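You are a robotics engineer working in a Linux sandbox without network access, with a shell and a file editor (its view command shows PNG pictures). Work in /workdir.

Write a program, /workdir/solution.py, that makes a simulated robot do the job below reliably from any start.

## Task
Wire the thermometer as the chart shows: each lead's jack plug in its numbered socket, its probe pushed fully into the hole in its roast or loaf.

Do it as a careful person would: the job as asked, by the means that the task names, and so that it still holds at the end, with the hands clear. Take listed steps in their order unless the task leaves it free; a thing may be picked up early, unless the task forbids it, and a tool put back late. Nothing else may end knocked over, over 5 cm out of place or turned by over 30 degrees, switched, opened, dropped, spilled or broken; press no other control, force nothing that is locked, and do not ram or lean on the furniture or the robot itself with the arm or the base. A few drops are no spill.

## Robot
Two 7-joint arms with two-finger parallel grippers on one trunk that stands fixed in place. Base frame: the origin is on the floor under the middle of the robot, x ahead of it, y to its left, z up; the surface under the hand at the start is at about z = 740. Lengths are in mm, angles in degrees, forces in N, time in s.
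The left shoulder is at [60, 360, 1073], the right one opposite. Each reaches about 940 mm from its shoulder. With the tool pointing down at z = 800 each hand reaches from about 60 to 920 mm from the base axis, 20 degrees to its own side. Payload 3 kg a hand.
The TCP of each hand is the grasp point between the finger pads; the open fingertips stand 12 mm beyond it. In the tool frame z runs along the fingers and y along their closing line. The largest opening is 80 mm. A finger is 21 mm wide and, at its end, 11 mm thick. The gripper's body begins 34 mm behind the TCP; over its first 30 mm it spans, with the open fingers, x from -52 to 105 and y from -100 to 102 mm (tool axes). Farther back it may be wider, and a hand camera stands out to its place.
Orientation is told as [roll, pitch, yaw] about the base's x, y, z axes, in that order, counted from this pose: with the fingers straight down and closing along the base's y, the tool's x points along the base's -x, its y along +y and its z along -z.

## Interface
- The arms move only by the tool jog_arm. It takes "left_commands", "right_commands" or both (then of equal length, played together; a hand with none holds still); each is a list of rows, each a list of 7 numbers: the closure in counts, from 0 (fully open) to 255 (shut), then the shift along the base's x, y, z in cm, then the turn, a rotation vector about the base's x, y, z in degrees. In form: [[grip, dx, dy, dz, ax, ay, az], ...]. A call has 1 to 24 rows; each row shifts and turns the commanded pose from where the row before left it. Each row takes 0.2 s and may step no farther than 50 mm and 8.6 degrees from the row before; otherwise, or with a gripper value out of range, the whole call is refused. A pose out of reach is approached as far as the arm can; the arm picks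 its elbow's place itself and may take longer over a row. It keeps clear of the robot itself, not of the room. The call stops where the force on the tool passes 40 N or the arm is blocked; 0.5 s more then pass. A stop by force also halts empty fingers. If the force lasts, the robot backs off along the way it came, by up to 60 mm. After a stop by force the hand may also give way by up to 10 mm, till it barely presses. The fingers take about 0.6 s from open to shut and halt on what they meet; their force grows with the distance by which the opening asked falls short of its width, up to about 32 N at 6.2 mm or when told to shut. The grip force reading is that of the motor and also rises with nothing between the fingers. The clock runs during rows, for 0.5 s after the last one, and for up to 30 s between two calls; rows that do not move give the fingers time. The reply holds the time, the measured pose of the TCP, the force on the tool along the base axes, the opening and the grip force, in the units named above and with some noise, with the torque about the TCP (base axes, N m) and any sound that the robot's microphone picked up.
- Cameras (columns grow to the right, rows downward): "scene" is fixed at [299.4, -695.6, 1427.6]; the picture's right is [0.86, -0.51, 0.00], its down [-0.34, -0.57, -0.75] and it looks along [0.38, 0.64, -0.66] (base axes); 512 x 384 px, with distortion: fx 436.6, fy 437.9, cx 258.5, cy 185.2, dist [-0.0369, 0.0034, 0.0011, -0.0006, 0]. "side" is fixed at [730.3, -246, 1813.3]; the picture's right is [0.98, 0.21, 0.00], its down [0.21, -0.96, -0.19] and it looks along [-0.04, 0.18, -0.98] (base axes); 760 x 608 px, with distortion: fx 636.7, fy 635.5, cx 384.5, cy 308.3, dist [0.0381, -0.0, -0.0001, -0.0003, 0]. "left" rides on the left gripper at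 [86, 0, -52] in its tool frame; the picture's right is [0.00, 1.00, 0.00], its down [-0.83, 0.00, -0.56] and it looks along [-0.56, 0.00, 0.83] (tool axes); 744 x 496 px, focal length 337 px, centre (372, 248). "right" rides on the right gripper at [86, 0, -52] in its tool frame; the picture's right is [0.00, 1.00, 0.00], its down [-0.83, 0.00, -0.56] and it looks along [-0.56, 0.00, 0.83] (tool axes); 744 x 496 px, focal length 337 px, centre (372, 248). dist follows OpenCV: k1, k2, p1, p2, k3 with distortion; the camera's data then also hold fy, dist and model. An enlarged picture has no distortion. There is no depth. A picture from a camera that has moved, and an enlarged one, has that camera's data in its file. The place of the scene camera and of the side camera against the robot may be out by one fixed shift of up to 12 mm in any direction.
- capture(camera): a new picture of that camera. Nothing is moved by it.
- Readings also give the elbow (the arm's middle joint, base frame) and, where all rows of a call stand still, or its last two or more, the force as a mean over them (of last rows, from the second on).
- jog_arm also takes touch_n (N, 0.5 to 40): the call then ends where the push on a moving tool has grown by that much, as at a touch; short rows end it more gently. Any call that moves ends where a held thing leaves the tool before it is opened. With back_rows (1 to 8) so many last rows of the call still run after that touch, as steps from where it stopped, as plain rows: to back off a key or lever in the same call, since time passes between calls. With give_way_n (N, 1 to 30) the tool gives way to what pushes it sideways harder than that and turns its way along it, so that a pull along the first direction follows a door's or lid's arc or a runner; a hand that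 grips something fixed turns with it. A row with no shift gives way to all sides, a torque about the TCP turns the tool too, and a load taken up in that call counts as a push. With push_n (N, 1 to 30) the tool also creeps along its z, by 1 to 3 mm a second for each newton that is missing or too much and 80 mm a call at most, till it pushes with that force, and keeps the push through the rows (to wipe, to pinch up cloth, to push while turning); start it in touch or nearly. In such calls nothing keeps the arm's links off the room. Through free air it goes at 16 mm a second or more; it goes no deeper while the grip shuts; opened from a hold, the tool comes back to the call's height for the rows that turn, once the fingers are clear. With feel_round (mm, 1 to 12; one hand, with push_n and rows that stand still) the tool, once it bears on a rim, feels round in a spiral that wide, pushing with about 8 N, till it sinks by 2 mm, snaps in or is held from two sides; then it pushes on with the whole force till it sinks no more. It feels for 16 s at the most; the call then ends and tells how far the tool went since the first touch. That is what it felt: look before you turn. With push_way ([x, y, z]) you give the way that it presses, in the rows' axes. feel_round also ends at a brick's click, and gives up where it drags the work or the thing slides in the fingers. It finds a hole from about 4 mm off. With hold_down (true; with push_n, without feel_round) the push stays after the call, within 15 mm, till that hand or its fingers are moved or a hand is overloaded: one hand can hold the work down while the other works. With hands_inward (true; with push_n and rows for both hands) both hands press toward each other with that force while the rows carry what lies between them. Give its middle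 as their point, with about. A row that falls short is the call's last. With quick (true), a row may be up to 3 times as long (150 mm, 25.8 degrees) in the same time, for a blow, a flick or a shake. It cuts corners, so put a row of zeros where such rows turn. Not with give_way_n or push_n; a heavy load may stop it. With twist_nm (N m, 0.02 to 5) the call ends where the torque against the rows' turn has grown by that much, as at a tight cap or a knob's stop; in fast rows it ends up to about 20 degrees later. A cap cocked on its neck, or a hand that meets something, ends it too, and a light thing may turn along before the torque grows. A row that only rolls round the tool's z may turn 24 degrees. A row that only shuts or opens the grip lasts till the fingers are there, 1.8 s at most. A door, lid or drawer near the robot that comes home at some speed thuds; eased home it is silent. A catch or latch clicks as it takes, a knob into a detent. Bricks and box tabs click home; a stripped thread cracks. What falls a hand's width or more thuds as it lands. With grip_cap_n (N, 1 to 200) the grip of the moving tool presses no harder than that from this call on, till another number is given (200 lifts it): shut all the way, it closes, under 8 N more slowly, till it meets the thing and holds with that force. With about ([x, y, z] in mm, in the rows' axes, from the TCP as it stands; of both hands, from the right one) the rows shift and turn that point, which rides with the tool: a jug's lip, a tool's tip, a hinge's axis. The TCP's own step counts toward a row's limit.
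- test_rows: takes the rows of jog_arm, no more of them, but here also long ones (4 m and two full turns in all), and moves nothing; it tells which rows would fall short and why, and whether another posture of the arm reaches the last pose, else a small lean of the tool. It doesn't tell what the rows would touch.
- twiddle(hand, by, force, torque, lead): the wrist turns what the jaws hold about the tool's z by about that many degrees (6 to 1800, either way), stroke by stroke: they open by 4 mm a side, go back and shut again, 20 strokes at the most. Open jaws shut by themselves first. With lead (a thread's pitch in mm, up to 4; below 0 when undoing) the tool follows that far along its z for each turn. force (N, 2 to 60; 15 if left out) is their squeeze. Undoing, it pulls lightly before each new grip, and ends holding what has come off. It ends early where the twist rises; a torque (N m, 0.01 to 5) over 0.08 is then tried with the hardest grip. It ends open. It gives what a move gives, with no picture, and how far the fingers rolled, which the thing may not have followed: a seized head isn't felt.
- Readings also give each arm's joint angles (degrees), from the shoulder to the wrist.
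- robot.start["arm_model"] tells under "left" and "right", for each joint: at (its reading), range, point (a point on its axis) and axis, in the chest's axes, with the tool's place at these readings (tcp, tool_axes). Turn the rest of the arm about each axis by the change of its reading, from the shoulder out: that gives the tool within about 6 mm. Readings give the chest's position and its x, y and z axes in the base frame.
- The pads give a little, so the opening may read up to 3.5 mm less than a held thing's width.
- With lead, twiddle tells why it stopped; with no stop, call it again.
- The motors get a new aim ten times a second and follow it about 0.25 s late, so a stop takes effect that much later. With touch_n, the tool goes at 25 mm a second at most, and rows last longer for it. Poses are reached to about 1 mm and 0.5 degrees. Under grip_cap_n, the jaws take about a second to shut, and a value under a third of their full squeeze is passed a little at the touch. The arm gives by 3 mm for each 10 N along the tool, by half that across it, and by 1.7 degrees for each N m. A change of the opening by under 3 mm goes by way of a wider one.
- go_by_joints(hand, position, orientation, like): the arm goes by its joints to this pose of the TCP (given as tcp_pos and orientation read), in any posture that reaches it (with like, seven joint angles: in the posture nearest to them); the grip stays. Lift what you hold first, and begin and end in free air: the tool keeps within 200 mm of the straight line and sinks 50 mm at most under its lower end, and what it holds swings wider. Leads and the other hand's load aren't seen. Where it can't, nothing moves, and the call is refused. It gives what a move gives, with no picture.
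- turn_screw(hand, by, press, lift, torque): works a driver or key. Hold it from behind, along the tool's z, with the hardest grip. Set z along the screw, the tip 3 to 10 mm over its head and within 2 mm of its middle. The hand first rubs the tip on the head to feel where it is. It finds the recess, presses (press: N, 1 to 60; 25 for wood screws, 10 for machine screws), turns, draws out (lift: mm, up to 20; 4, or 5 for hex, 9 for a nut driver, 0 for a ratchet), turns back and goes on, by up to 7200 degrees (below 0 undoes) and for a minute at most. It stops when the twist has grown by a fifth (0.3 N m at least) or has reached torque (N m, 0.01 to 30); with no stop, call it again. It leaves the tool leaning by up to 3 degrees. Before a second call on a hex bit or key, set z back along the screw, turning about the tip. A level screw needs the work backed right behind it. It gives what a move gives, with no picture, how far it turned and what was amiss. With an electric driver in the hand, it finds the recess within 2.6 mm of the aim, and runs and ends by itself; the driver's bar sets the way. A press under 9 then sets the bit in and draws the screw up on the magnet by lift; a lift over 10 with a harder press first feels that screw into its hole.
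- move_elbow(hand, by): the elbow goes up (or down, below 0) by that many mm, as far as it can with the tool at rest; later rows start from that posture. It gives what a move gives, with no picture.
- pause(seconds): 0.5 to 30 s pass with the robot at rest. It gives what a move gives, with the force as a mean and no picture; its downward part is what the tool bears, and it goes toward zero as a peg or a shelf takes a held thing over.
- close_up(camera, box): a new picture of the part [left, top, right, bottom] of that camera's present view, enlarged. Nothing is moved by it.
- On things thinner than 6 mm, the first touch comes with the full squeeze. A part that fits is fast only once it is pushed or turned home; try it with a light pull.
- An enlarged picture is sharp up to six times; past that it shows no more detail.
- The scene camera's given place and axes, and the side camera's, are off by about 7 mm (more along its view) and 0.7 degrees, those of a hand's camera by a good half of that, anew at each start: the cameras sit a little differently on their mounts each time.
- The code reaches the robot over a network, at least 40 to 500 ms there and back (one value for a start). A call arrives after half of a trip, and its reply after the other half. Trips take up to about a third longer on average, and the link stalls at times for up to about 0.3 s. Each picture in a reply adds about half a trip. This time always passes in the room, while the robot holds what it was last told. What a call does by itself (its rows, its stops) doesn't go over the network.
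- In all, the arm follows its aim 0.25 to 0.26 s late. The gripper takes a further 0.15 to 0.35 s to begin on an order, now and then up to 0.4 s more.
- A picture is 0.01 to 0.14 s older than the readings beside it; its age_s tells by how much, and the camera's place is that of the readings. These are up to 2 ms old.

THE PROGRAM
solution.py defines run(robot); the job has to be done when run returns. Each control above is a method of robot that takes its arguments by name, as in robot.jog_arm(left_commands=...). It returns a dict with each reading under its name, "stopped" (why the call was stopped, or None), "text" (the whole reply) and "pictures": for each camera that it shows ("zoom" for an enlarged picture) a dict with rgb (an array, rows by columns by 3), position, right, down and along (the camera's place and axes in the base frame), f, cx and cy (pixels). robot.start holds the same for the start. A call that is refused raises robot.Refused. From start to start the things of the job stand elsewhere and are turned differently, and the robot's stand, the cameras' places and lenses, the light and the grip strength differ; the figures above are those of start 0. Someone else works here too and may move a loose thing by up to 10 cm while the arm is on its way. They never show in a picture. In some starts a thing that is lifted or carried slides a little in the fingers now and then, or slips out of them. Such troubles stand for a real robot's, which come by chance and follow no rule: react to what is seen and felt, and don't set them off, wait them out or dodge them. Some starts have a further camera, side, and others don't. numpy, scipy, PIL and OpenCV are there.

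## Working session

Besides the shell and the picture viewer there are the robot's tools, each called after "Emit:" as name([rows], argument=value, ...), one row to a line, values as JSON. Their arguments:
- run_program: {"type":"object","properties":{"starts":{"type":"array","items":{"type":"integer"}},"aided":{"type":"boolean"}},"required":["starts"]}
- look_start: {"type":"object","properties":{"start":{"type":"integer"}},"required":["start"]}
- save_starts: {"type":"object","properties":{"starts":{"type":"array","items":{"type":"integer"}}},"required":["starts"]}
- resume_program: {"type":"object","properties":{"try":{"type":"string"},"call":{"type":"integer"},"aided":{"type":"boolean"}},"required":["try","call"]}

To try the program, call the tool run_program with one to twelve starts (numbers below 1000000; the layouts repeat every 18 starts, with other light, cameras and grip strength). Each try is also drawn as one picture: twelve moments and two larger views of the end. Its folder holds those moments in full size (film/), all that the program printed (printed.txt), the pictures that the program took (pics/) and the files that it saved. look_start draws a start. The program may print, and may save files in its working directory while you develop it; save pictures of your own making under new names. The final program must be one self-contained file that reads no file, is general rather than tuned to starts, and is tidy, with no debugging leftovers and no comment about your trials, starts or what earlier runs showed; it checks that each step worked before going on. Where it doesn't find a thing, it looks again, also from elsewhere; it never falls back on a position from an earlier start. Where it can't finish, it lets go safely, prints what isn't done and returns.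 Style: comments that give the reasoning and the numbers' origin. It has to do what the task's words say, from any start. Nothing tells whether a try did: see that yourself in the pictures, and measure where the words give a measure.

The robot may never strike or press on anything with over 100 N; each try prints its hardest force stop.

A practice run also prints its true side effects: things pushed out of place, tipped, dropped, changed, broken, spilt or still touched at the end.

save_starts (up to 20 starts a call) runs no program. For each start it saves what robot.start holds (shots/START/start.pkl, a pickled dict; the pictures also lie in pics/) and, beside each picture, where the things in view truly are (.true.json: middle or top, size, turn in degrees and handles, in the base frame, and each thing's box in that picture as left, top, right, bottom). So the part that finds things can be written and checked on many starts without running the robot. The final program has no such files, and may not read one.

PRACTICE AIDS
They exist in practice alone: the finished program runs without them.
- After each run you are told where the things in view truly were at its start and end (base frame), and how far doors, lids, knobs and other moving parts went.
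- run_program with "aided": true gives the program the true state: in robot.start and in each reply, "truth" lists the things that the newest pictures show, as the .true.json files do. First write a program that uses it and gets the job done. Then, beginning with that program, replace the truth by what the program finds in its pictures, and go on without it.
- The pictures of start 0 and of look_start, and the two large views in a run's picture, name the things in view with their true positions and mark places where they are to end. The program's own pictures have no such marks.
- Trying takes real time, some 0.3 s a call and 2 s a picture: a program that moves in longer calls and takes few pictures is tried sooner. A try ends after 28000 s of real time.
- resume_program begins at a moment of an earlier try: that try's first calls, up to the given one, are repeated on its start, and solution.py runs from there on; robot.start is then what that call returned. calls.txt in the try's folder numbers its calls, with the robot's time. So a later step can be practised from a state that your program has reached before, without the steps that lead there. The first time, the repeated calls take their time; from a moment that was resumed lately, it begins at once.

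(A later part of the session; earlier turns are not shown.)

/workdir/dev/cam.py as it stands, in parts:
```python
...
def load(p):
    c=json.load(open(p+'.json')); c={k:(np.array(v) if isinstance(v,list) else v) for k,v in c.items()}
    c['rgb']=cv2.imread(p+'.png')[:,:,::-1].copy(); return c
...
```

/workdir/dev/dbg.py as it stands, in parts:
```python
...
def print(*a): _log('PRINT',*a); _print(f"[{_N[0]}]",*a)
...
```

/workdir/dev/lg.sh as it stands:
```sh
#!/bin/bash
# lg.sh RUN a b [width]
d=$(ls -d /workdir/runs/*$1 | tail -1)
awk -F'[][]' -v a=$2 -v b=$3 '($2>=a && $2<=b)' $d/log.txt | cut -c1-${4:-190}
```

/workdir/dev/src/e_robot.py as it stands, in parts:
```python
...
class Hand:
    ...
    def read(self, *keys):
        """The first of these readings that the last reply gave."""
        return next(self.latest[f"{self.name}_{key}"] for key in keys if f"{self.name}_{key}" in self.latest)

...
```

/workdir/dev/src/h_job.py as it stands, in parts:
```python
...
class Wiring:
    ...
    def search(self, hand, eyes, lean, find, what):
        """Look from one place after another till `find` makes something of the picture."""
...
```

```bash
cd /workdir && cat runs/032_start61/printed.txt | head -40; dev/lg.sh 032_start61 405 530 210
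```

```text
[12] FAKE sockets (0, 38)
[66] blue plug: its place is not where it was seen
[230] blue plug: the pin did not find the socket
[453] green plug: it did not snap home
[512] green plug: it can't be made out in the fingers
[591] blue plug: its place is not where it was seen
[618] green plug: it can't be made out in the fingers
[726] green plug: its place is not where it was seen
[746] green plug: it is not where it was seen
[786] green plug: its place is not where it was seen
[829] green plug: its place is not where it was seen
[869] green plug: its place is not where it was seen
[924] green plug: its place is not where it was seen
[1061] FAKE hole (-50, -30)
[1127] yellow probe: it could not be lined up
[1426] All four leads are wired.
16:m-yr 37:s-bl 80:s-yl 135:s-bl 244:r-rl 257:m-br 279:m-br 300:s-rl 369:r-gl 382:s-gl 467:m-br 486:r-bl 498:s-gl 532:m-bl 557:s-bl 605:s-gl 632:s-bl 698:s-gl 740:s-gl 759:s-gl 800:s-gl 843:s-gl 883:r-gl 896:s-gl 938:r-gl 951:s-gl 1061:s-yr 1139:s-rr 1216:s-yr 1270:r-gr 1283:s-gr 1351:m-br 1370:s-br
[405] SOCKET 2 [8, 25, 91, 50]
[406] put_in>feel r 22 g 255 [14.9 -0 0 ] touch=2.5 -> [727.8 -12 795.9] [0 -25 0] F [-1.6 -0.6 0.7] w 10.9 row 12 changed by as much as was asked; the comm T [738 -10 783] 89
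[407] _seat2>put_in r 2 g 255 [-3 0 0] -> [725.5 -9.6 796.9] [0 -25 0] F [-0.7 -0.6 -0.3] w 10.9 T [736 -10 783] 89
[408] fit green plug [732.1 -8.9 782.1] yaw 0.0 up -0.2 q 0.75 tool [-1.6 0 14.8] lean 24.9 err [-0.9 1.1 -0.9] 89
[408] circ [763.9 -8.4 786.7] yaw -0.1 q 1.00 n 17
[408] off [3.9 0.5 4.6] twist [-0.1 -0.2 -0.1]
[409] put_in>line_up r 5 g 255 [0 0.5 4.6] touch=4 -> [724.6 -9.4 799.8] [0 -25 0] F [-0.2 -0.3 -0.1] w 10.9 T [735 -10 787] 89
[410] fit green plug [733 -8.1 786.5] yaw 0.1 up -0.1 q 0.74 tool [-1.8 0 14.9] lean 24.9 err [1 1.9 -0.5] 89
[410] circ [764 -7.9 787.6] yaw -0.1 q 1.00 n 17
[410] off [3 0.2 1.1] twist [-0.1 -0.1 -0.2]
[411] put_in>line_up r 3 g 255 [0 0.2 1.1] touch=4 -> [725.9 -8.2 800.5] [0 -25 0] F [-0.4 -0.1 0 ] w 10.9 T [736 -9 788] 89
[412] fit green plug [732.7 -8.2 788.4] yaw 0.0 up 0.0 q 0.75 tool [-1.8 0 15 ] lean 24.9 err [-0.3 0.8 0.4] 89
[412] circ [764.1 -9.1 788.4] yaw -0.1 q 1.00 n 17
[412] off [3.4 -0.9 0 ] twist [-0 0 -0.1]
[413] enter>feel r 15 g 255 [9.9 -0 0 ] touch=2.5 -> [731.4 -9.6 801.2] [0 -25 0] F [0.1 0.1 -0.4] w 10.9 row 13 changed by as much as was asked; the comm T [742 -9 788] 89
[414] enter>feel r 7 g 255 [4.4 -0 0 ] touch=2.5 -> [731.5 -9.5 801.2] [0 -25 0] F [-0.6 -1 0 ] w 10.9 row 3 changed by as much as was asked; the comma T [742 -9 788] 89
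[415] put_in>push r 8 g 255 [2 -0 0] -> [731.7 -9.5 801.2] [0 -25 0] F [-2.5 -1.2 0.3] w 10.9 T [743 -9 788] 89
[416] put_in>push r 8 g 255 [2 -0 0] -> [733.6 -9.2 800.7] [0 -25 0] F [-3.4 -0.8 -0.3] w 10.9 T [745 -9 788] 89
[417] fit green plug [743.1 -8.5 788.6] yaw -0.1 up 0.1 q 0.76 tool [-1.6 -0 14.8] lean 25.0 err [1.1 0.5 0.6] 89
[418] straighten>force r 4 g 255 [0 0 0] -> [733.6 -9.2 800.7] [0 -25 0] F [-3 -1.1 -0.1] w 10.9 T [745 -9 788] 89
[419] push_home>straighten r 4 g 255 [0 0 0] grip_=2 -> [733.7 -9.2 800.7] [0 -25 0] F [-3.7 -1.1 0.3] w 11.5 T [745 -9 788] 89
[420] push_home>straighten r 12 g 255 [-2.2 -0 -1.2] [0 -10 0] -> [733.3 -9.2 801.2] [0 -35 0] F [-0.1 -0.6 0.1] w 11.5 T [746 -9 788] 90
[421] push_home>straighten r 4 g 255 [0 0 0] grip_=200 -> [733.3 -9.2 801.2] [0 -35 0] F [0.1 -0.4 0.3] w 10.5 T [746 -9 788] 90
[422] push_home>push r 8 g 255 [2 -0 0] -> [734.6 -9.5 801.2] [0 -35 0] F [-4 -0.9 0.8] w 10.5 T [746 -9 788] 90
[423] push_home>push r 8 g 255 [2 -0 0] -> [735.7 -9.6 800.4] [0 -35 0] F [-7.1 -2.3 2.6] w 10.5 T [748 -9 788] 90
[424] push>give_way r 2 g 255 [-0 -0.7 0.8] -> [735.7 -9.6 800.5] [0 -35 0] F [-7.2 -1.8 1.1] w 10.5 T [748 -9 788] 90
[425] push_home>push r 8 g 255 [2 -0 0] -> [735.9 -9.6 800.5] [0 -34 0] F [-8.5 -1.6 1.2] w 10.5 T [748 -9 788] 90
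[426] push>give_way r 2 g 255 [-0 -0.5 0.4] -> [736.3 -9.6 800.6] [0 -34 0] F [-8.3 0.7 0.7] w 10.5 T [749 -9 788] 90
[427] push_home>push r 8 g 255 [2 -0 0] -> [739.1 -9.2 801.4] [0 -34 0] F [-8.6 -0.4 -0.3] w 10.5 T [751 -10 788] 90
[428] push_home>push r 8 g 255 [2 -0 0] -> [740.2 -9.2 800.7] [0 -34 0] F [-8.7 -0.4 0.8] w 10.5 T [753 -10 788] 90
[429] push_home>push r 8 g 255 [2 -0 0] -> [742.6 -10 800 ] [0 -34 0] F [-8.7 -1 -0.1] w 10.5 T [755 -10 788] 91
[430] put_in>push_home r 5 g 255 [-3 0 0] -> [742.5 -10.1 799.9] [0 -35 0] F [-2.5 0 -1.8] w 10.5 T [755 -10 788] 91
[431] straighten>force r 4 g 255 [0 0 0] -> [742.5 -10.1 800 ] [0 -35 0] F [-3.1 0.4 -1.4] w 10.5 T [755 -10 788] 91
[432] straighten>give_way r 2 g 255 [0 0.2 -0.5] -> [742.3 -10.1 800 ] [0 -35 0] F [-0.9 0.7 -2.1] w 10.5 T [754 -10 788] 91
[433] straighten>force r 4 g 255 [0 0 0] -> [742.3 -10.1 800 ] [0 -34 0] F [-1.4 -0.2 -3.4] w 10.5 T [754 -10 788] 91
[434] straighten>give_way r 2 g 255 [-0 -0 -1] -> [742.3 -10.1 800 ] [0 -35 0] F [-4.6 0.2 -1.7] w 10.5 T [754 -10 788] 91
[435] straighten>force r 4 g 255 [0 0 0] -> [742.3 -10.1 800 ] [0 -35 0] F [-4.5 -0.6 -1.4] w 10.5 T [754 -10 788] 91
[436] straighten>give_way r 2 g 255 [-0 -0.2 -0.5] -> [742.3 -10.1 800 ] [0 -35 0] F [-4.9 -1 -1.3] w 10.5 T [754 -10 788] 91
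[437] push_home>straighten r 4 g 255 [0 0 0] grip_=2 -> [742.4 -10.2 800.2] [0 -35 0] F [-4.7 -0.9 -1 ] w 11.6 T [754 -10 788] 91
[438] push_home>straighten r 3 g 255 [-0.2 0.1 -0.4] [0 0 0] -> [742.2 -10.1 799.9] [0 -35 -1] F [-4.6 -1.7 0.4] w 11.6 T [754 -10 788] 91
[439] push_home>straighten r 4 g 255 [0 0 0] grip_=200 -> [742.3 -10.1 799.9] [0 -35 -1] F [-4.7 -1.6 0.4] w 11.0 T [754 -10 788] 91
[440] push_home>push r 8 g 255 [2 -0 0] -> [742.3 -10.1 799.9] [0 -35 -1] F [-7.6 -2.1 1.1] w 11.0 T [754 -10 788] 91
[441] push>give_way r 2 g 255 [-0 -0.7 0.3] -> [742.3 -10.2 800 ] [0 -35 -1] F [-9.2 -0.9 -0.4] w 11.0 T [754 -10 788] 91
[442] push_home>push r 8 g 255 [2 -0 0] -> [745.7 -10.5 798.5] [0 -35 -1] F [-7.9 -0.9 -0.2] w 11.0 T [756 -10 787] 92
[443] push_home>push r 8 g 255 [2 -0 0] -> [746.5 -9.1 799.8] [0 -35 -1] F [-8.4 -1.5 0.2] w 11.0 T [758 -10 787] 92
[444] push>give_way r 2 g 255 [-0 -0.5 0 ] -> [746.7 -9.3 799.9] [0 -35 0] F [-9.2 -0.6 -1.5] w 11.0 T [758 -10 787] 92
[445] push_home>push r 8 g 255 [2 -0 0] -> [748 -9.5 800.1] [0 -35 -1] F [-10.4 -1 0 ] w 11.0 T [760 -10 787] 92
[446] push_home>push r 8 g 255 [2 -0 0] -> [751.6 -10.9 799.4] [0 -35 -1] F [-8.5 -1.9 -1.3] w 11.0 T [763 -10 787] 92
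[447] push>give_way r 2 g 255 [-0 -0.6 -0.5] -> [751.6 -11 799.3] [0 -35 -1] F [-7.2 -0.9 -0.7] w 11.0 T [763 -10 787] 92
[448] _seat2 r 14 g 255 [-55.3 0.1 0 ] touch=12 -> [697.3 -13.4 799.9] [0 -35 -1] F [-0.3 0.7 0.1] w 11.0 T [710 -13 786] 92
[449] put_back>carry r 4 g 255 [-0.6 4.7 -3.7] [0 11 0] touch=8 -> [698 -6.3 795.3] [0 -25 0] F [0.8 -0.8 -0.1] w 11.0 T [707 -7 781] 81
[450] put_back>carry r 7 g 255 [-87.8 -2.2 19.7] touch=8 -> [609.4 -10.7 815.4] [0 -25 0] F [-0.3 0.3 -0.8] w 11.0 T [619 -11 800] 81
[451] put_back>carry r 18 g 255 [0.8 -137.8 -0.4] [0 0 -102] touch=8 -> [610.5 -147.1 814.2] [0 -25 -103] F [0.4 0.6 -0.1] w 11.0 T [608 -156 800] 81
[452] put_back>carry r 1 g 255 [9.2 -1.4 0.8] [0 0 0] touch=8 -> [620.4 -150.4 815 ] [0 -25 -102] F [-0.6 -0.1 -0.3] w 11.0 T [618 -158 800] 81
[453] put_back>set_down r 14 g 255 [0 0 -53.4] touch=4 -> [620.6 -148.9 763.1] [0 -25 -102] F [0.3 -0.6 0.6] w 11.0 row 14 changed by as much as was asked; the comm T [618 -158 748] 81
[453] PRINT green plug: it did not snap home
[454] park>aim_camera l 2 g 0 [-0.7 1.6 0.9] -> [642.4 290.9 1001.8] [0 12 0] F [-0.2 0.3 -0.1] w 79.9 T [618 -158 748] 81
[455] park>open_to r 2 g 191 [0 0 0] -> [619.3 -148 761.5] [0 -25 -103] F [-0.1 0.1 0.5] w 19.4 T [615 -158 750] 69
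[456] look_again>park r 8 g 191 [-10 0 138.5] -> [610.1 -147.9 900.8] [0 -25 -102] F [-0.5 -0.4 1.2] w 19.4 T [611 -157 750] 69
[457] park>aim_camera r 17 g 0 [33.2 -122.1 100.5] [33 26 98] -> [643.2 -271.1 1001.6] [0 12 0] F [0.5 -0.4 -0.1] w 79.5 T [611 -157 750] 69
[458] search>aim_camera l 10 g 0 [-6.4 -280.8 -99.3] [0 -27 0] -> [634 10.1 904.1] [0 -15 0] F [-0.7 1.1 0.1] w 79.9 T [611 -157 750] 69
[459] circ [775.1 8 787.4] yaw 1.9 q 1.00 n 192
[459] circ [775.1 8 787.4] yaw 2.0 q 1.00 n 192
[460] search>aim_camera l 9 g 0 [2.5 262.9 -2.1] -> [637.4 272.4 898.3] [0 -15 0] F [0.1 -0.7 1.2] w 79.9 T [611 -157 750] 69
[461] circ [737 209.2 784.5] yaw 0.0 q 1.00 n 60
[461] circ [738.7 348 784.5] yaw -0.0 q 0.87 n 52
[462] search>aim_camera r 7 g 0 [-6.7 14 -99.7] [0 -27 0] -> [636.9 -256.1 901.1] [0 -15 0] F [0.8 -0.1 -0.3] w 79.5 T [611 -157 750] 69
[463] circ [677.3 -44.2 784.5] yaw 0.0 q 0.45 n 27
[463] circ [740.7 -184.5 784.5] yaw -0.0 q 1.00 n 60
[463] circ [755 -324 784.5] yaw 0.0 q 0.85 n 51
[463] AGAIN 2 [10.8 -2 0.4] 2.1 [-2.5 -0.5] [-3.2 0.8] [-0.9 -0.4] [-0.3 -0.9]
[464] park>aim_camera l 7 g 0 [5.9 15.7 103 ] [0 27 0] -> [643.8 288 1003.8] [0 12 0] F [0 0.8 -0.1] w 79.9 T [611 -157 750] 69
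[465] park>aim_camera r 7 g 0 [6.3 -15.9 100.1] [0 27 0] -> [641.4 -273.3 1001 ] [0 12 0] F [-0.3 0.6 -0.2] w 79.5 T [611 -157 750] 69
[467] LOOSE blue plug [690 27] -45 c0; blue probe [537 -73] -161 c0; yellow probe [566 158] 15 c0; green plug [613 -153] -83 c0; green probe [663 361] 89 c0; red probe [592 -260] -100 c0; 
[467] CHOOSE blue probe
[467] STEP move blue probe cost 0.0 r 7.3 [536.7 -73.3 752.5] [536.7 -73.3 755.5] [635.7 -301.3 787.5]
[468] test []
[469] lay_aside>come_down r 8 g 188 [-104.7 200 -101 ] [2 -12 19] -> [537.2 -72.4 901.3] [0 0 20] F [0.2 -0.1 0.3] w 20.7 T [516 -80 748] 90
[470] come_down><genexpr> r 24 g 188 [-0.4 -0.8 -113 ] [0 0 0] touch=6 -> [536.6 -71.5 787.9] [0 0 19] F [0.6 -0.6 0.1] w 20.7 T [516 -80 748] 90
[471] come_down><genexpr> r 7 g 188 [-0.1 -0.1 -17.8] touch=6 -> [538.8 -73.1 770 ] [0 0 19] F [-0.2 0.2 0.1] w 20.7 T [516 -80 748] 90
[473] close_at>touch_down r 24 g 188 [0 0 -14.2] touch=3 -> [538.4 -70.8 756.2] [0 0 19] F [0.3 0.2 -1.5] w 20.7 T [516 -80 748] 90
[474] close_at>touch_down r 14 g 188 [0 0 -8.3] touch=3 -> [536.9 -72.2 752.3] [0 0 19] F [0.2 0.9 -0.3] w 20.7 row 9 changed by as much as was asked; the comma T [516 -80 748] 90
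[475] close_at>open_to r 2 g 255 [0 0 0] -> [536.9 -72.2 752.2] [0 0 19] F [-0.1 0.1 0.1] w 12.5 T [516 -80 747] 90
[476] lay_aside>carry r 1 g 255 [-0.2 -1.1 3.3] [0 0 0] touch=8 -> [537.9 -73.7 756.2] [0 0 19] F [0.3 0.3 0.7] w 12.5 T [515 -82 751] 90
[477] lay_aside>carry r 4 g 255 [-1.2 0.4 31.3] [0 0 0] touch=8 -> [536 -73.5 786.8] [0 0 20] F [-0.2 -0.5 0.3] w 12.5 T [514 -81 782] 90
[478] lay_aside>carry r 13 g 255 [50.2 -113.8 0.7] [0 0 -70] touch=8 -> [586.2 -186.2 788.7] [0 0 -50] F [0.4 -0.4 1.1] w 12.5 T [571 -169 783] 90
[479] lay_aside>carry r 13 g 255 [49.5 -115.1 -1.2] [0 0 -70] touch=8 -> [636 -302.1 787.7] [0 0 -120] F [0.1 0 0.2] w 12.5 T [648 -282 782] 90
[480] lay_aside>set_down r 9 g 255 [0 0 -32.2] touch=4 -> [635.4 -303.4 754 ] [0 0 -120] F [0.5 0.3 -0.5] w 12.5 T [647 -282 749] 90
[481] lay_aside>open_to r 2 g 181 [0 0 0] -> [635.3 -303.4 754.1] [0 0 -120] F [0 0.1 0.1] w 23.6 T [640 -276 747] 90
[482] park>aim_camera l 2 g 0 [-0.4 0.1 -2.5] [0 0 0] -> [643.9 288.5 1001.3] [0 12 0] F [0.7 0 0.4] w 79.9 T [639 -276 747] 90
[483] survey>park r 8 g 181 [-10 0 146] -> [625.8 -303.9 900 ] [0 0 -120] F [-0.1 -0.1 -0.5] w 23.6 T [615 -277 748] 90
[484] park>aim_camera r 19 g 0 [17.5 31.9 101.3] [13 7 120] -> [643.3 -270.1 1001.6] [0 12 0] F [-0.4 -0.3 -0.2] w 80.0 T [612 -276 747] 90
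[486] LOOSE blue plug [705 -24] -67 c0; blue probe [619 -293] 109 c0; yellow probe [565 156] 15 c0; green plug [613 -150] -78 c0; green probe [660 360] 88 c0; red probe [588 -259] -99 c0; 
[486] CHOOSE blue plug
[486] STEP rake blue plug [710.3 3.9 755 ] yaw 5 77
[487] rake>come_down r 9 g 250 [67 274 -101.6] [1 -35 5] -> [710 3.9 900.9] [0 -23 5] F [-0.5 0.5 -0.1] w 1.9 T [703 -30 750] 69
[488] come_down><genexpr> r 24 g 250 [0.3 -0 -116.5] touch=6 -> [709.9 4.1 782.4] [0 -23 5] F [0.1 0 -0.4] w 1.9 T [704 -27 747] 90
[489] come_down><genexpr> r 6 g 250 [0 -0 -13.4] touch=6 -> [710.8 4.3 769.3] [0 -23 5] F [0.3 -0 1.8] w 1.9 T [704 -27 747] 90
[490] rake>touch_down r 24 g 250 [0 0 -14.4] touch=3 -> [711.3 4.1 761.7] [0 -23 5] F [0 -0.1 2 ] w 1.9 row 19 changed by as much as was asked; the comm T [705 -26 747] 90
[491] rake>rake r 20 g 250 [-77.4 0 0 ] push_=2 -> [632.6 2.8 762 ] [0 -23 5] F [1.3 -0.4 1.6] w 1.9 T [666 -14 749] 99
[492] rake>rake r 5 g 250 [4 0 30] -> [636.9 3.8 789 ] [0 -23 5] F [-0.4 -0.2 0 ] w 1.9 T [666 -16 748] 82
[493] park>aim_camera l 2 g 0 [-0.5 -0.6 -0 ] [0 0 0] -> [643.8 288.6 1001.4] [0 12 0] F [-0.8 -0.4 -0.8] w 79.9 T [666 -16 748] 82
[494] park>open_to r 2 g 220 [0 0 0] -> [637 3.8 789.1] [0 -23 5] F [0.2 -0.1 0.1] w 10.7 T [666 -16 748] 82
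[495] survey>park r 7 g 220 [-10 0 110.9] -> [629.2 3.5 902.3] [0 -23 5] F [-0.2 0 -0.5] w 10.7 T [666 -16 748] 82
[496] park>aim_camera r 10 g 0 [14.1 -275.5 99 ] [-2 35 -5] -> [639.8 -272.3 998.7] [0 12 0] F [0.3 -0.2 0.1] w 79.8 T [666 -16 748] 82
[498] LOOSE blue plug [666 -12] -38 c44; blue probe [618 -290] 110 c0; yellow probe [565 158] 22 c0; green plug [612 -150] -69 c0; green probe [660 360] 89 c0; red probe [588 -261] -98 c0; 
[498] CHOOSE green plug
[498] STEP seat green plug [611.5 -149.6 745.9] -69 -
[499] test []
[500] grasp>come_down r 12 g 194 [-31.9 132 -98.7] [-22 -32 -66] -> [607.9 -139.8 900.4] [0 -25 -69] F [-0.3 0.3 0.6] w 19.5 T [610 -154 750] 69
[501] come_down><genexpr> r 24 g 194 [0 -0.5 -100.4] [0 0 0] touch=6 -> [609.9 -140.2 801.4] [0 -25 -69] F [-0.6 0.6 0 ] w 19.5 T [610 -154 750] 69
[502] come_down><genexpr> r 1 g 194 [0 0 0] touch=6 -> [609.9 -140.1 801.5] [0 -25 -69] F [-0 -0.1 0.1] w 19.5 T [610 -154 750] 69
[503] fit green plug [609.5 -153.1 751.2] yaw -63.5 up -20.2 q 0.98 tool [9.2 -4.8 51.5] lean 45.0 err [1.7 -0.1 0.2] 69
[504] _seat2>grasp r 11 g 194 [-3.9 -5.1 -32.8] [0 0 5] touch=6 -> [604.8 -145.9 769.5] [0 -25 -63] F [0.3 0.3 -0.1] w 19.5 T [610 -154 750] 69
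[505] fit green plug [610.1 -153.6 751.1] yaw -65.1 up -18.7 q 0.48 tool [-2.3 -0.5 21.4] lean 43.6 err [2.5 0.2 0.2] 69
[505] BESIDE
[506] close_at>touch_down r 24 g 194 [0 0 -14.2] touch=3 -> [607.1 -144.7 754.3] [0 -25 -63] F [0.5 0.1 0.6] w 19.5 row 23 changed by as much as was asked; the comm T [610 -154 750] 69
[507] grasp>close_at r 2 g 194 [0 0 4.5] -> [605.7 -144.8 760.6] [0 -25 -63] F [-0.9 0.8 0.8] w 19.5 T [610 -154 750] 69
[508] close_at>open_to r 2 g 255 [0 0 0] -> [605.7 -144.8 760.6] [0 -25 -63] F [-0.1 -0 -0 ] w 11.3 T [610 -155 750] 69
[509] _seat2>carry r 5 g 255 [0 0 54.4] touch=8 -> [604.7 -145.9 812.9] [0 -25 -63] F [0.4 0.8 -0.4] w 11.3 T [610 -155 804] 69
[510] fit green plug [608.2 -151 806.1] yaw -62.4 up -18.6 q 0.33 tool [-1.9 0.1 10 ] lean 43.5 err [-1.5 0.3 1.1] 69
[510] fit green plug [609.4 -152.6 804.9] yaw -61.3 up -22.4 q 0.35 tool [-3.1 0.4 11.9] lean 47.3 err [0.4 0.6 -0.3] 69
[510] fit green plug [608.1 -151 807.9] yaw -62.9 up -11.5 q 0.29 tool [-2.5 -0.1 8.3] lean 36.4 err [-1.5 0.1 3.3] 69
[510] fit green plug [610.7 -157.2 805.9] yaw -65.9 up -15.4 q 0.33 tool [-7.8 -0.6 12.9] lean 40.2 err [5.2 -0.3 1.1] 69
[510] fit green plug [608.8 -151.3 805.7] yaw -60.7 up -19.7 q 0.34 tool [-2.2 0.5 10.6] lean 44.6 err [-1 0.8 0.7] 69
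[510] fit green plug [612.2 -156.1 804.5] yaw -63.1 up -35.4 q 0.18 tool [-6.9 1.3 14.1] lean 60.3 err [4.4 1.4 -1.3] 69
[510] fit green plug [607.8 -151.2 809.6] yaw -64.1 up -2.7 q 0.37 tool [-3.3 -0.4 6.8] lean 27.6 err [-1.4 -0.4 5.4] 69
[510] fit green plug [610.5 -155 804.7] yaw -62.3 up -21.7 q 0.33 tool [-5.4 0.3 13.2] lean 46.6 err [3 0.4 -0.4] 69
[510] fit green plug [608.1 -151.2 808 ] yaw -63.1 up -10.9 q 0.29 tool [-2.8 -0.1 8.3] lean 35.8 err [-1.3 0.1 3.4] 69
[511] put_back>carry r 1 g 255 [1 1.1 2.1] touch=8 -> [606.5 -143.9 815.8] [0 -25 -63] F [0.7 0.3 -0.3] w 11.3 T [612 -154 806] 69
[512] put_back>set_down r 14 g 255 [0 0 -53.2] touch=4 -> [606.3 -143.6 763.3] [0 -25 -63] F [0 0.2 0.2] w 11.3 T [611 -153 753] 69
[512] PRINT green plug: it can't be made out in the fingers
[513] park>aim_camera l 2 g 0 [-0.4 -0.6 -0.1] [0 0 0] -> [643.8 287 1001 ] [0 12 0] F [-0.6 -0.3 -0.4] w 79.9 T [611 -153 753] 69
[514] park>open_to r 2 g 190 [0 0 0] -> [606.3 -143.5 763.4] [0 -25 -63] F [-0.2 0.1 -0.1] w 20.4 T [611 -154 750] 69
[515] look_again>park r 8 g 190 [-10 0 136.6] -> [594.7 -143.3 901 ] [0 -25 -63] F [0 -0.1 0.5] w 20.4 T [611 -154 750] 69
[516] park>aim_camera r 13 g 0 [48.6 -128.7 100.3] [20 33 61] -> [644.5 -272.2 999.6] [0 12 0] F [-0.1 0.1 0.4] w 79.7 T [611 -154 750] 69
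[517] search>aim_camera l 10 g 0 [-7.1 -279.4 -99.1] [0 -27 0] -> [635.5 8.6 900 ] [0 -15 0] F [0.5 -0.3 0.4] w 79.9 T [611 -154 750] 69
[518] circ [775.3 8.9 787.1] yaw 1.9 q 1.00 n 192
[518] circ [775.3 8.9 787.1] yaw 1.9 q 1.00 n 192
[519] search>aim_camera l 9 g 0 [1 265.3 2 ] -> [635.5 274.7 904.6] [0 -15 0] F [0.2 -0.2 -0.2] w 79.9 T [611 -154 750] 69
[520] circ [738.9 208 784.5] yaw 0.0 q 1.00 n 60
[520] circ [739.3 346.9 784.5] yaw -0.0 q 0.77 n 46
[521] search>aim_camera r 7 g 0 [-8.2 16.2 -97.5] [0 -27 0] -> [637.9 -256.3 902.3] [0 -15 0] F [-0.7 0.5 0.4] w 79.7 T [611 -154 750] 69
[522] circ [741.5 -182.9 784.5] yaw -0.0 q 1.00 n 60
[522] circ [754.8 -322.3 784.5] yaw 0.0 q 0.92 n 55
[522] AGAIN 2 [0.2 0.9 -0.3] -0.1 [0.6 -1.1] [1.9 -1.3] [0.9 1.6] [-0.2 1.6]
[523] park>aim_camera l 7 g 0 [7.7 14.6 96.8] [0 27 0] -> [642.9 288.1 1000.6] [0 12 0] F [0.1 -1 0.5] w 79.9 T [611 -154 750] 69
[524] park>aim_camera r 7 g 0 [5.3 -14.9 98.8] [0 27 0] -> [641.6 -270.4 1000.7] [0 12 0] F [-0.2 0.1 0.5] w 79.7 T [611 -154 750] 69
[527] park>aim_camera l 6 g 0 [-9.7 -119 0.6] -> [635.5 169.7 999.8] [0 12 0] F [-0.1 0.6 0.1] w 79.9 T [611 -154 750] 69
[528] park>aim_camera r 6 g 0 [-8.2 119.5 0.6] [0 0 0] -> [633.3 -151.2 1000.3] [0 12 0] F [0 -0.2 0.4] w 79.7 T [611 -154 750] 69
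```

```bash
cd /workdir && cat > dev/tilt.py <<'E'
import glob,re,sys
for d in sorted(sum([glob.glob(f'runs/{p}_*') for p in sys.argv[1:]],[])):
    L=open(d+'/log.txt').read().split('\n')
    idx=[i for i,l in enumerate(L) if ' STEP ' in l]+[len(L)]
    for a,b in zip(idx,idx[1:]):
        if 'STEP seat' not in L[a]: continue
        seg=L[a:b]
        c=[i for i,l in enumerate(seg) if 'close_at>open_to' in l]
        if not c: continue
        f=[re.search(r'up (\S+) q (\S+) tool (\[.*?\]) lean (\S+)',l) for l in seg[:c[0]] if ' fit ' in l]
        g=[re.search(r'up (\S+) q (\S+) tool (\[.*?\]) lean (\S+)',l) for l in seg[c[0]:] if ' fit ' in l]
        t=seg[c[0]].split()[-1]
        pr=[l.split('PRINT')[1] for l in seg if 'PRINT' in l and 'All four' not in l]
        if max(abs(float(m[1])) for m in f)>5 or abs(float(t)-90)>5 or pr:
            print(d[5:],L[a].split('[7')[0][:34].replace('STEP seat',''),[(float(m[1]),float(m[2])) for m in f],'T',t,'held',(g[0][3],g[0][4],g[0][2]) if g else '',pr)
E
python3 dev/tilt.py 029 031 032
```

```text
029_start38 [255]  green plug [620.5  [(3.6, 0.71), (5.9, 0.77), (5.8, 0.73)] T 92 held ('[-4.6 -0.2 12 ]', '22.6', '0.88') []
029_start39 [221]  yellow probe [608. [(0.3, 0.87), (0.2, 0.9)] T 90 held ('[-9.3 0.1 10.2]', '16.1', '0.72') [' yellow probe: the needle did not find the hole']
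029_start42 [189]  red plug [579.9 18 [(-1.6, 0.78), (0.0, 0.88), (0.2, 0.88)] T 91 held ('[-4.7 -0.1 12.7]', '23.4', '0.72') [' red plug: it did not snap home']
029_start44 [265]  red probe [603.7 - [(-0.2, 0.84), (-0.0, 0.9)] T 90 held  [' red probe: it slipped out of the fingers']
029_start44 [379]  green probe [586.3 [(-0.5, 0.77), (-0.0, 0.56)] T 90 held ('[-8.5 -0 14.7]', '16.6', '0.56') [' green probe: the needle did not find the hole']
029_start50 [220]  blue probe [622.5  [(5.3, 0.62), (1.7, 0.88), (1.6, 0.88)] T 90 held ('[-12.7 0 15.3]', '15.5', '0.88') []
029_start50 [313]  yellow probe [544. [(0.3, 0.77), (0.9, 0.8)] T 90 held ('[-9.3 -0.1 9.8]', '15.3', '0.62') [' yellow probe: the needle did not find the hole']
029_start50 [374]  yellow probe [545. [(0.7, 0.82), (0.2, 0.89)] T 90 held ('[-10.9 0.1 11.2]', '15.2', '0.75') [' yellow probe: the needle did not find the hole']
031_start46 [104]  red plug [587.9 24 [(-1.8, 0.79), (-0.1, 0.94), (-0.0, 0.97)] T 90 held ('[-4.2 -0 12.4]', '25.1', '0.85') [' red plug: it did not snap home']
031_start48 [264]  blue probe [631.8  [(0.3, 0.93), (0.3, 0.78)] T 90 held ('[-10 0 11.4]', '15.8', '0.64') [' blue probe: it did not snap home']
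031_start48 [360]  blue probe [612.5  [(-0.5, 0.81), (0.2, 0.82)] T 90 held ('[-12.1 -0 11.7]', '16.0', '0.88') [' blue probe: it did not snap home']
032_start54 [16]  blue plug [672.7 16 [(-0.5, 0.66), (0.5, 0.56), (0.5, 0.56)] T 90 held ('[-5.4 0.1 13.1]', '24.3', '0.65') [' blue plug: it caught on something while it was carried']
032_start54 [331]  yellow probe [656. [(-0.6, 0.8), (0.2, 0.86), (0.2, 0.89)] T 90 held ('[-9.5 -0 11.1]', '15.5', '0.73') [' FAKE hole (-50, -30)', ' yellow probe: its place is not where it was seen']
032_start54 [563]  red probe [585.4 - [(-0.7, 0.74), (-1.7, 0.82)] T 90 held ('[-15 -0.2 13.5]', '15.0', '0.80') [' red probe: it did not snap home']
032_start56 [16]  yellow plug [560.8  [(0.1, 0.84), (0.4, 0.92)] T 91 held ('[-7.4 -0.1 13.9]', '23.5', '0.98') [' yellow plug: it stands before another socket']
032_start56 [355]  yellow probe [572. [(0.1, 0.86), (0.2, 0.89)] T 90 held ('[-9.1 -0.1 10.6]', '16.2', '0.61') [' FAKE hole (0, 60)', ' yellow probe: its place is not where it was seen']
032_start57 [16]  blue plug [639.5 24 [(-1.0, 0.76), (0.9, 0.85), (0.8, 0.81)] T 90 held ('[-3.5 -0.1 12 ]', '25.1', '0.85') [' blue plug: its place is not where it was seen']
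032_start57 [337]  yellow probe [604. [(-0.2, 0.88), (-0.1, 0.93)] T 90 held ('[-9.6 -0 10.7]', '16.2', '0.71') [' FAKE hole (20, -80)', ' yellow probe: its place is not where it was seen']
032_start60 [16]  blue plug [634.6 20 [(-0.5, 0.78), (0.7, 0.78), (0.8, 0.77)] T 90 held ('[-3.1 0.2 12 ]', '24.0', '0.82') [' blue plug: it stands before another socket']
032_start60 [292]  yellow probe [592. [(0.5, 0.88), (0.1, 0.92)] T 90 held ('[-8.2 0.1 9.6]', '15.6', '0.75') [' FAKE hole (50, 0)', ' yellow probe: its place is not where it was seen']
032_start61 [37]  blue plug [608 371. [(-1.3, 0.78), (0.9, 0.78), (1.4, 0.89)] T 90 held ('[-6 -0.1 13.7]', '24.3', '0.84') [' blue plug: its place is not where it was seen']
032_start61 [135]  blue plug [609.8 3 [(-20.4, 0.92), (-20.5, 0.72)] T 69 held ('[-8 0.6 8.8]', '43.7', '0.47') [' blue plug: the pin did not find the socket']
032_start61 [382]  green plug [620.5  [(0.8, 0.84), (1.1, 0.88), (0.8, 0.88)] T 90 held ('[-3.2 0 15.9]', '24.8', '0.89') [' green plug: it did not snap home']
032_start61 [498]  green plug [611.5  [(-20.2, 0.98), (-18.7, 0.48)] T 69 held ('[-1.9 0.1 10 ]', '43.5', '0.33') [" green plug: it can't be made out in the fingers"]
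032_start61 [557]  blue plug [608 99. [(-9.5, 0.91), (-9.8, 0.86)] T 80 held ('[-6.7 -0.2 10.1]', '32.7', '0.65') [' blue plug: its place is not where it was seen']
032_start61 [605]  green plug [612.4  [(-20.1, 0.94), (-22.6, 0.45)] T 69 held ('[-7.8 0.1 10.2]', '41.2', '0.39') [" green plug: it can't be made out in the fingers"]
032_start61 [698]  green plug [611.6  [(-20.1, 0.97), (-20.4, 0.46)] T 70 held ('[-10.4 0.1 8 ]', '34.8', '0.60') [' green plug: its place is not where it was seen']
032_start61  [(-19.7, 1.0), (-17.3, 0.4)] T 70 held ('[-5.9 -0.2 8.4]', '45.6', '0.43') [' green plug: its place is not where it was seen']
032_start61 [800]  green plug [621.5  [(-18.3, 1.0), (-18.2, 0.82), (-17.7, 0.81)] T 71 held ('[-3.9 -0.4 5.2]', '36.9', '0.41') [' green plug: its place is not where it was seen']
032_start61 [843]  green plug [628.8  [(-18.9, 0.73), (-15.6, 0.75)] T 70 held ('[-6.8 0.5 6.4]', '36.8', '0.52') [' green plug: its place is not where it was seen']
032_start61 [896]  green plug [636.8  [(-19.4, 0.97), (-18.4, 0.77)] T 70 held ('[-6.1 -0.1 7.7]', '43.6', '0.54') [' green plug: its place is not where it was seen']
032_start61 [951]  green plug [628 -1 [(-19.8, 0.95), (-17.1, 0.81), (-17.2, 0.78)] T 77 held ('[-8.7 -0.2 11.4]', '36.5', '0.85') []
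032_start61 [1061]  yellow probe [566 [(-0.5, 0.84), (0.3, 0.85)] T 90 held ('[-12.7 0 11.4]', '15.3', '0.94') [' FAKE hole (-50, -30)', ' yellow probe: it could not be lined up']
032_start62 [16]  blue plug [649.8 27 [(-0.6, 0.77), (0.6, 0.92), (1.0, 0.89)] T 91 held ('[-4.8 -0.1 12.8]', '23.6', '0.84') [' blue plug: its place is not where it was seen']
032_start62 [324]  blue probe [633.7  [(1.0, 0.86), (0.4, 0.78)] T 90 held ('[-8.6 -0.1 10.4]', '15.9', '0.80') [' FAKE hole (0, 60)', ' blue probe: its place is not where it was seen']
032_start64 [16]  yellow plug [538.3  [(0.4, 0.85), (0.8, 0.97)] T 90 held ('[-6.8 -0 13.5]', '24.1', '1.00') [' yellow plug: its place is not where it was seen']
032_start64 [197]  blue plug [617.3 2 [(-0.6, 0.8), (0.1, 0.77), (0.9, 0.82), (0.7, 0.83)] T 91 held ('[-3.8 0 12.5]', '23.7', '0.86') [' blue plug: it did not snap home']
032_start64 [427]  yellow probe [564. [(-0.7, 0.81), (-0.2, 0.9)] T 90 held ('[-11.8 0.1 11.4]', '16.3', '0.77') [' FAKE hole (50, 0)', ' yellow probe: its place is not where it was seen']
032_start65 [16]  yellow plug [627.3  [(0.1, 0.84), (0.7, 0.88), (0.7, 0.88)] T 91 held ('[-5.5 -0.1 13.2]', '23.3', '0.98') [' yellow plug: its place is not where it was seen']
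032_start65 [336]  yellow probe [601. [(0.7, 0.88), (0.6, 0.85)] T 90 held ('[-8.3 0.1 9.6]', '16.2', '0.66') [' FAKE hole (-50, -30)', ' yellow probe: its place is not where it was seen']
032_start67 [16]  red plug [611.3 164 [(-1.8, 0.77), (-0.9, 0.71), (-0.3, 0.72)] T 90 held ('[-4.3 0 12.6]', '25.2', '0.81') [' red plug: its place is not where it was seen']
032_start67 [334]  yellow probe [559  [(-0.7, 0.85), (-0.1, 0.91)] T 90 held ('[-12.7 -0 11.9]', '15.9', '0.75') [' FAKE hole (-50, -30)', ' yellow probe: its place is not where it was seen']
032_start68 [16]  blue plug [628.8 34 [(-0.7, 0.69), (0.4, 0.75), (1.5, 0.79), (1.6, 0.71)] T 90 held ('[-2.7 -0.1 12.1]', '24.3', '0.69') [' blue plug: it stands before another socket']
032_start68 [308]  yellow probe [541. [(-0.6, 0.79), (-0.2, 0.78)] T 90 held ('[-13 -0.1 12.6]', '15.5', '0.69') [' FAKE hole (20, -80)', ' yellow probe: its place is not where it was seen']
032_start69 [18]  blue plug [647.3 37 [(-0.5, 0.76), (0.8, 0.96), (1.0, 0.95)] T 90 held ('[-4.9 -0.1 12.7]', '24.3', '0.82') [' blue plug: its place is not where it was seen']
032_start69 [344]  blue probe [642.1  [(-0.6, 0.83), (0.0, 0.83), (0.0, 0.9)] T 90 held ('[-10.2 -0.1 11.3]', '15.9', '0.93') [' FAKE hole (0, 60)', ' blue probe: its place is not where it was seen']
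032_start73 [16]  yellow plug [531.9  [(-0.0, 0.88), (0.2, 0.97)] T 91 held ('[-7.7 0 14.1]', '23.8', '0.94') [' yellow plug: its place is not where it was seen']
032_start73 [322]  green plug [650.7  [(0.9, 0.87), (0.5, 0.82)] T 90 held  [' green plug: it slipped out of the fingers']
032_start73 [397]  yellow probe [601. [(3.1, 0.82), (2.7, 0.83), (2.1, 0.83)] T 92 held ('[-8.5 -0 9 ]', '14.4', '0.84') [' FAKE hole (0, 60)', ' yellow probe: its place is not where it was seen']
```

```bash
cd /workdir && cat dev/xb.sh dev/xr.py; ls dev; cat dev/lg.sh; cat runs/032_start61/calls.txt | sed -n 418,424p | cut -c1-200; python3 - <<'E'
import json,glob
f=sorted(glob.glob('shots/0/pics/*side*.true.json')+glob.glob('shots/0/*side*.true.json'))
print(f)
for t in json.load(open(f[0])) if f else []: print(t) if isinstance(t,dict) and ('therm' in t['name'] or 'tin' in t['name'] or 'blue' in t['name']) else None
E
```

```text
#!/bin/sh
# xb.sh FILE: library + experiment (defines run) + harness
cd /workdir; cat dev/src/*.py $1 dev/dbg.py > solution.py; python3 -m py_compile solution.py
"""xr.py RUN CALL [steps] [extra code file]: solution.py that carries on from a moment of RUN"""
import sys,re,glob,os
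sys.path.insert(0,'/workdir/dev')
from t2 import *
run,call=sys.argv[1],int(sys.argv[2]); steps=int(sys.argv[3]) if len(sys.argv)>3 else 45
j=job_of(run); log=open(sorted(glob.glob(f'/workdir/runs/*{run}'))[-1]+'/log.txt').read()
loose=[l for l in log.split('\n') if 'LOOSE' in l and int(l[1:l.index(']')])<=call+1][-1]
snapped=[(c,k) for c in COLOURS for k in('plug','probe') if f'{c} {k}' not in loose]
c=[l for l in log.split('\n') if 'CHART' in l][0]; M=eval(re.sub(r'(\d) ?\]',r'\1]',c[c.index(')]')+2:c.index('{')]).replace('array',''))
T=lambda t:f"Target({list(map(float,t.at))},{t.yaw})"
code=f'''

def _restore(s):
    for h,m in zip(s.hands.values(),{M}): h.mount=np.array(m)
    s.chart={j.chart}; s.sockets={T(j.sockets)}; s.middle=s.sockets.at[1]
    s.holes={{{",".join(f"{n!r}:{T(h)}" for n,h in j.holes.items())}}}; s.faces={{n:np.array([150.,100,80]) for n in s.holes}}
    s.tins={{{",".join(f"{n!r}:({f},{T(t)})" for n,(f,t) in j.tins.items())}}}
    s.snapped={{(c,PLUG if k=='plug' else PROBE) for c,k in {snapped}}}; s.seated=set(s.snapped)
Wiring.look_round=_restore
_ch=Wiring.choose; _left=[{steps}]
def _choose(s,l):
    _left[0]-=1
    return _ch(s,l) if _left[0]>=0 else None
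Wiring.choose=_choose
'''
if len(sys.argv)>4: code+=open(sys.argv[4]).read()
open('/workdir/dev/xr_gen.py','w').write(code); os.system('/workdir/dev/xb.sh dev/xr_gen.py'); print(snapped)
L.py
ba.py
build.sh
cam.py
dbg.py
e1.py
e10.py
e11.py
e12.py
e13.py
e14.py
e15.py
e16.py
e17.py
e2.py
e3.py
e4.py
e5.py
e6.py
e7.py
e8.py
e9.py
gs.py
ins.py
ins2.py
lg.sh
lib0.py
lq.sh
mont.py
mounts.pkl
old_g_plan.py
ortho.py
ortho0.py
show.py
showlog.py
src
sub.py
t1.py
t2.py
t3.py
t4.py
t5.py
tilt.py
tri.py
truth.py
wander.py
x1.py
x2.py
x3.py
x4.py
x5.py
xb.sh
xr.py
xr_gen.py
#!/bin/bash
# lg.sh RUN a b [width]
d=$(ls -d /workdir/runs/*$1 | tail -1)
awk -F'[][]' -v a=$2 -v b=$3 '($2>=a && $2<=b)' $d/log.txt | cut -c1-${4:-190}
418 943.7 s jog_arm
419 945.4 s jog_arm
420 948.8 s jog_arm
421 950.5 s jog_arm
422 953.0 s jog_arm
423 955.5 s jog_arm
424 956.8 s jog_arm
['shots/0/pics/000_side.true.json']
```

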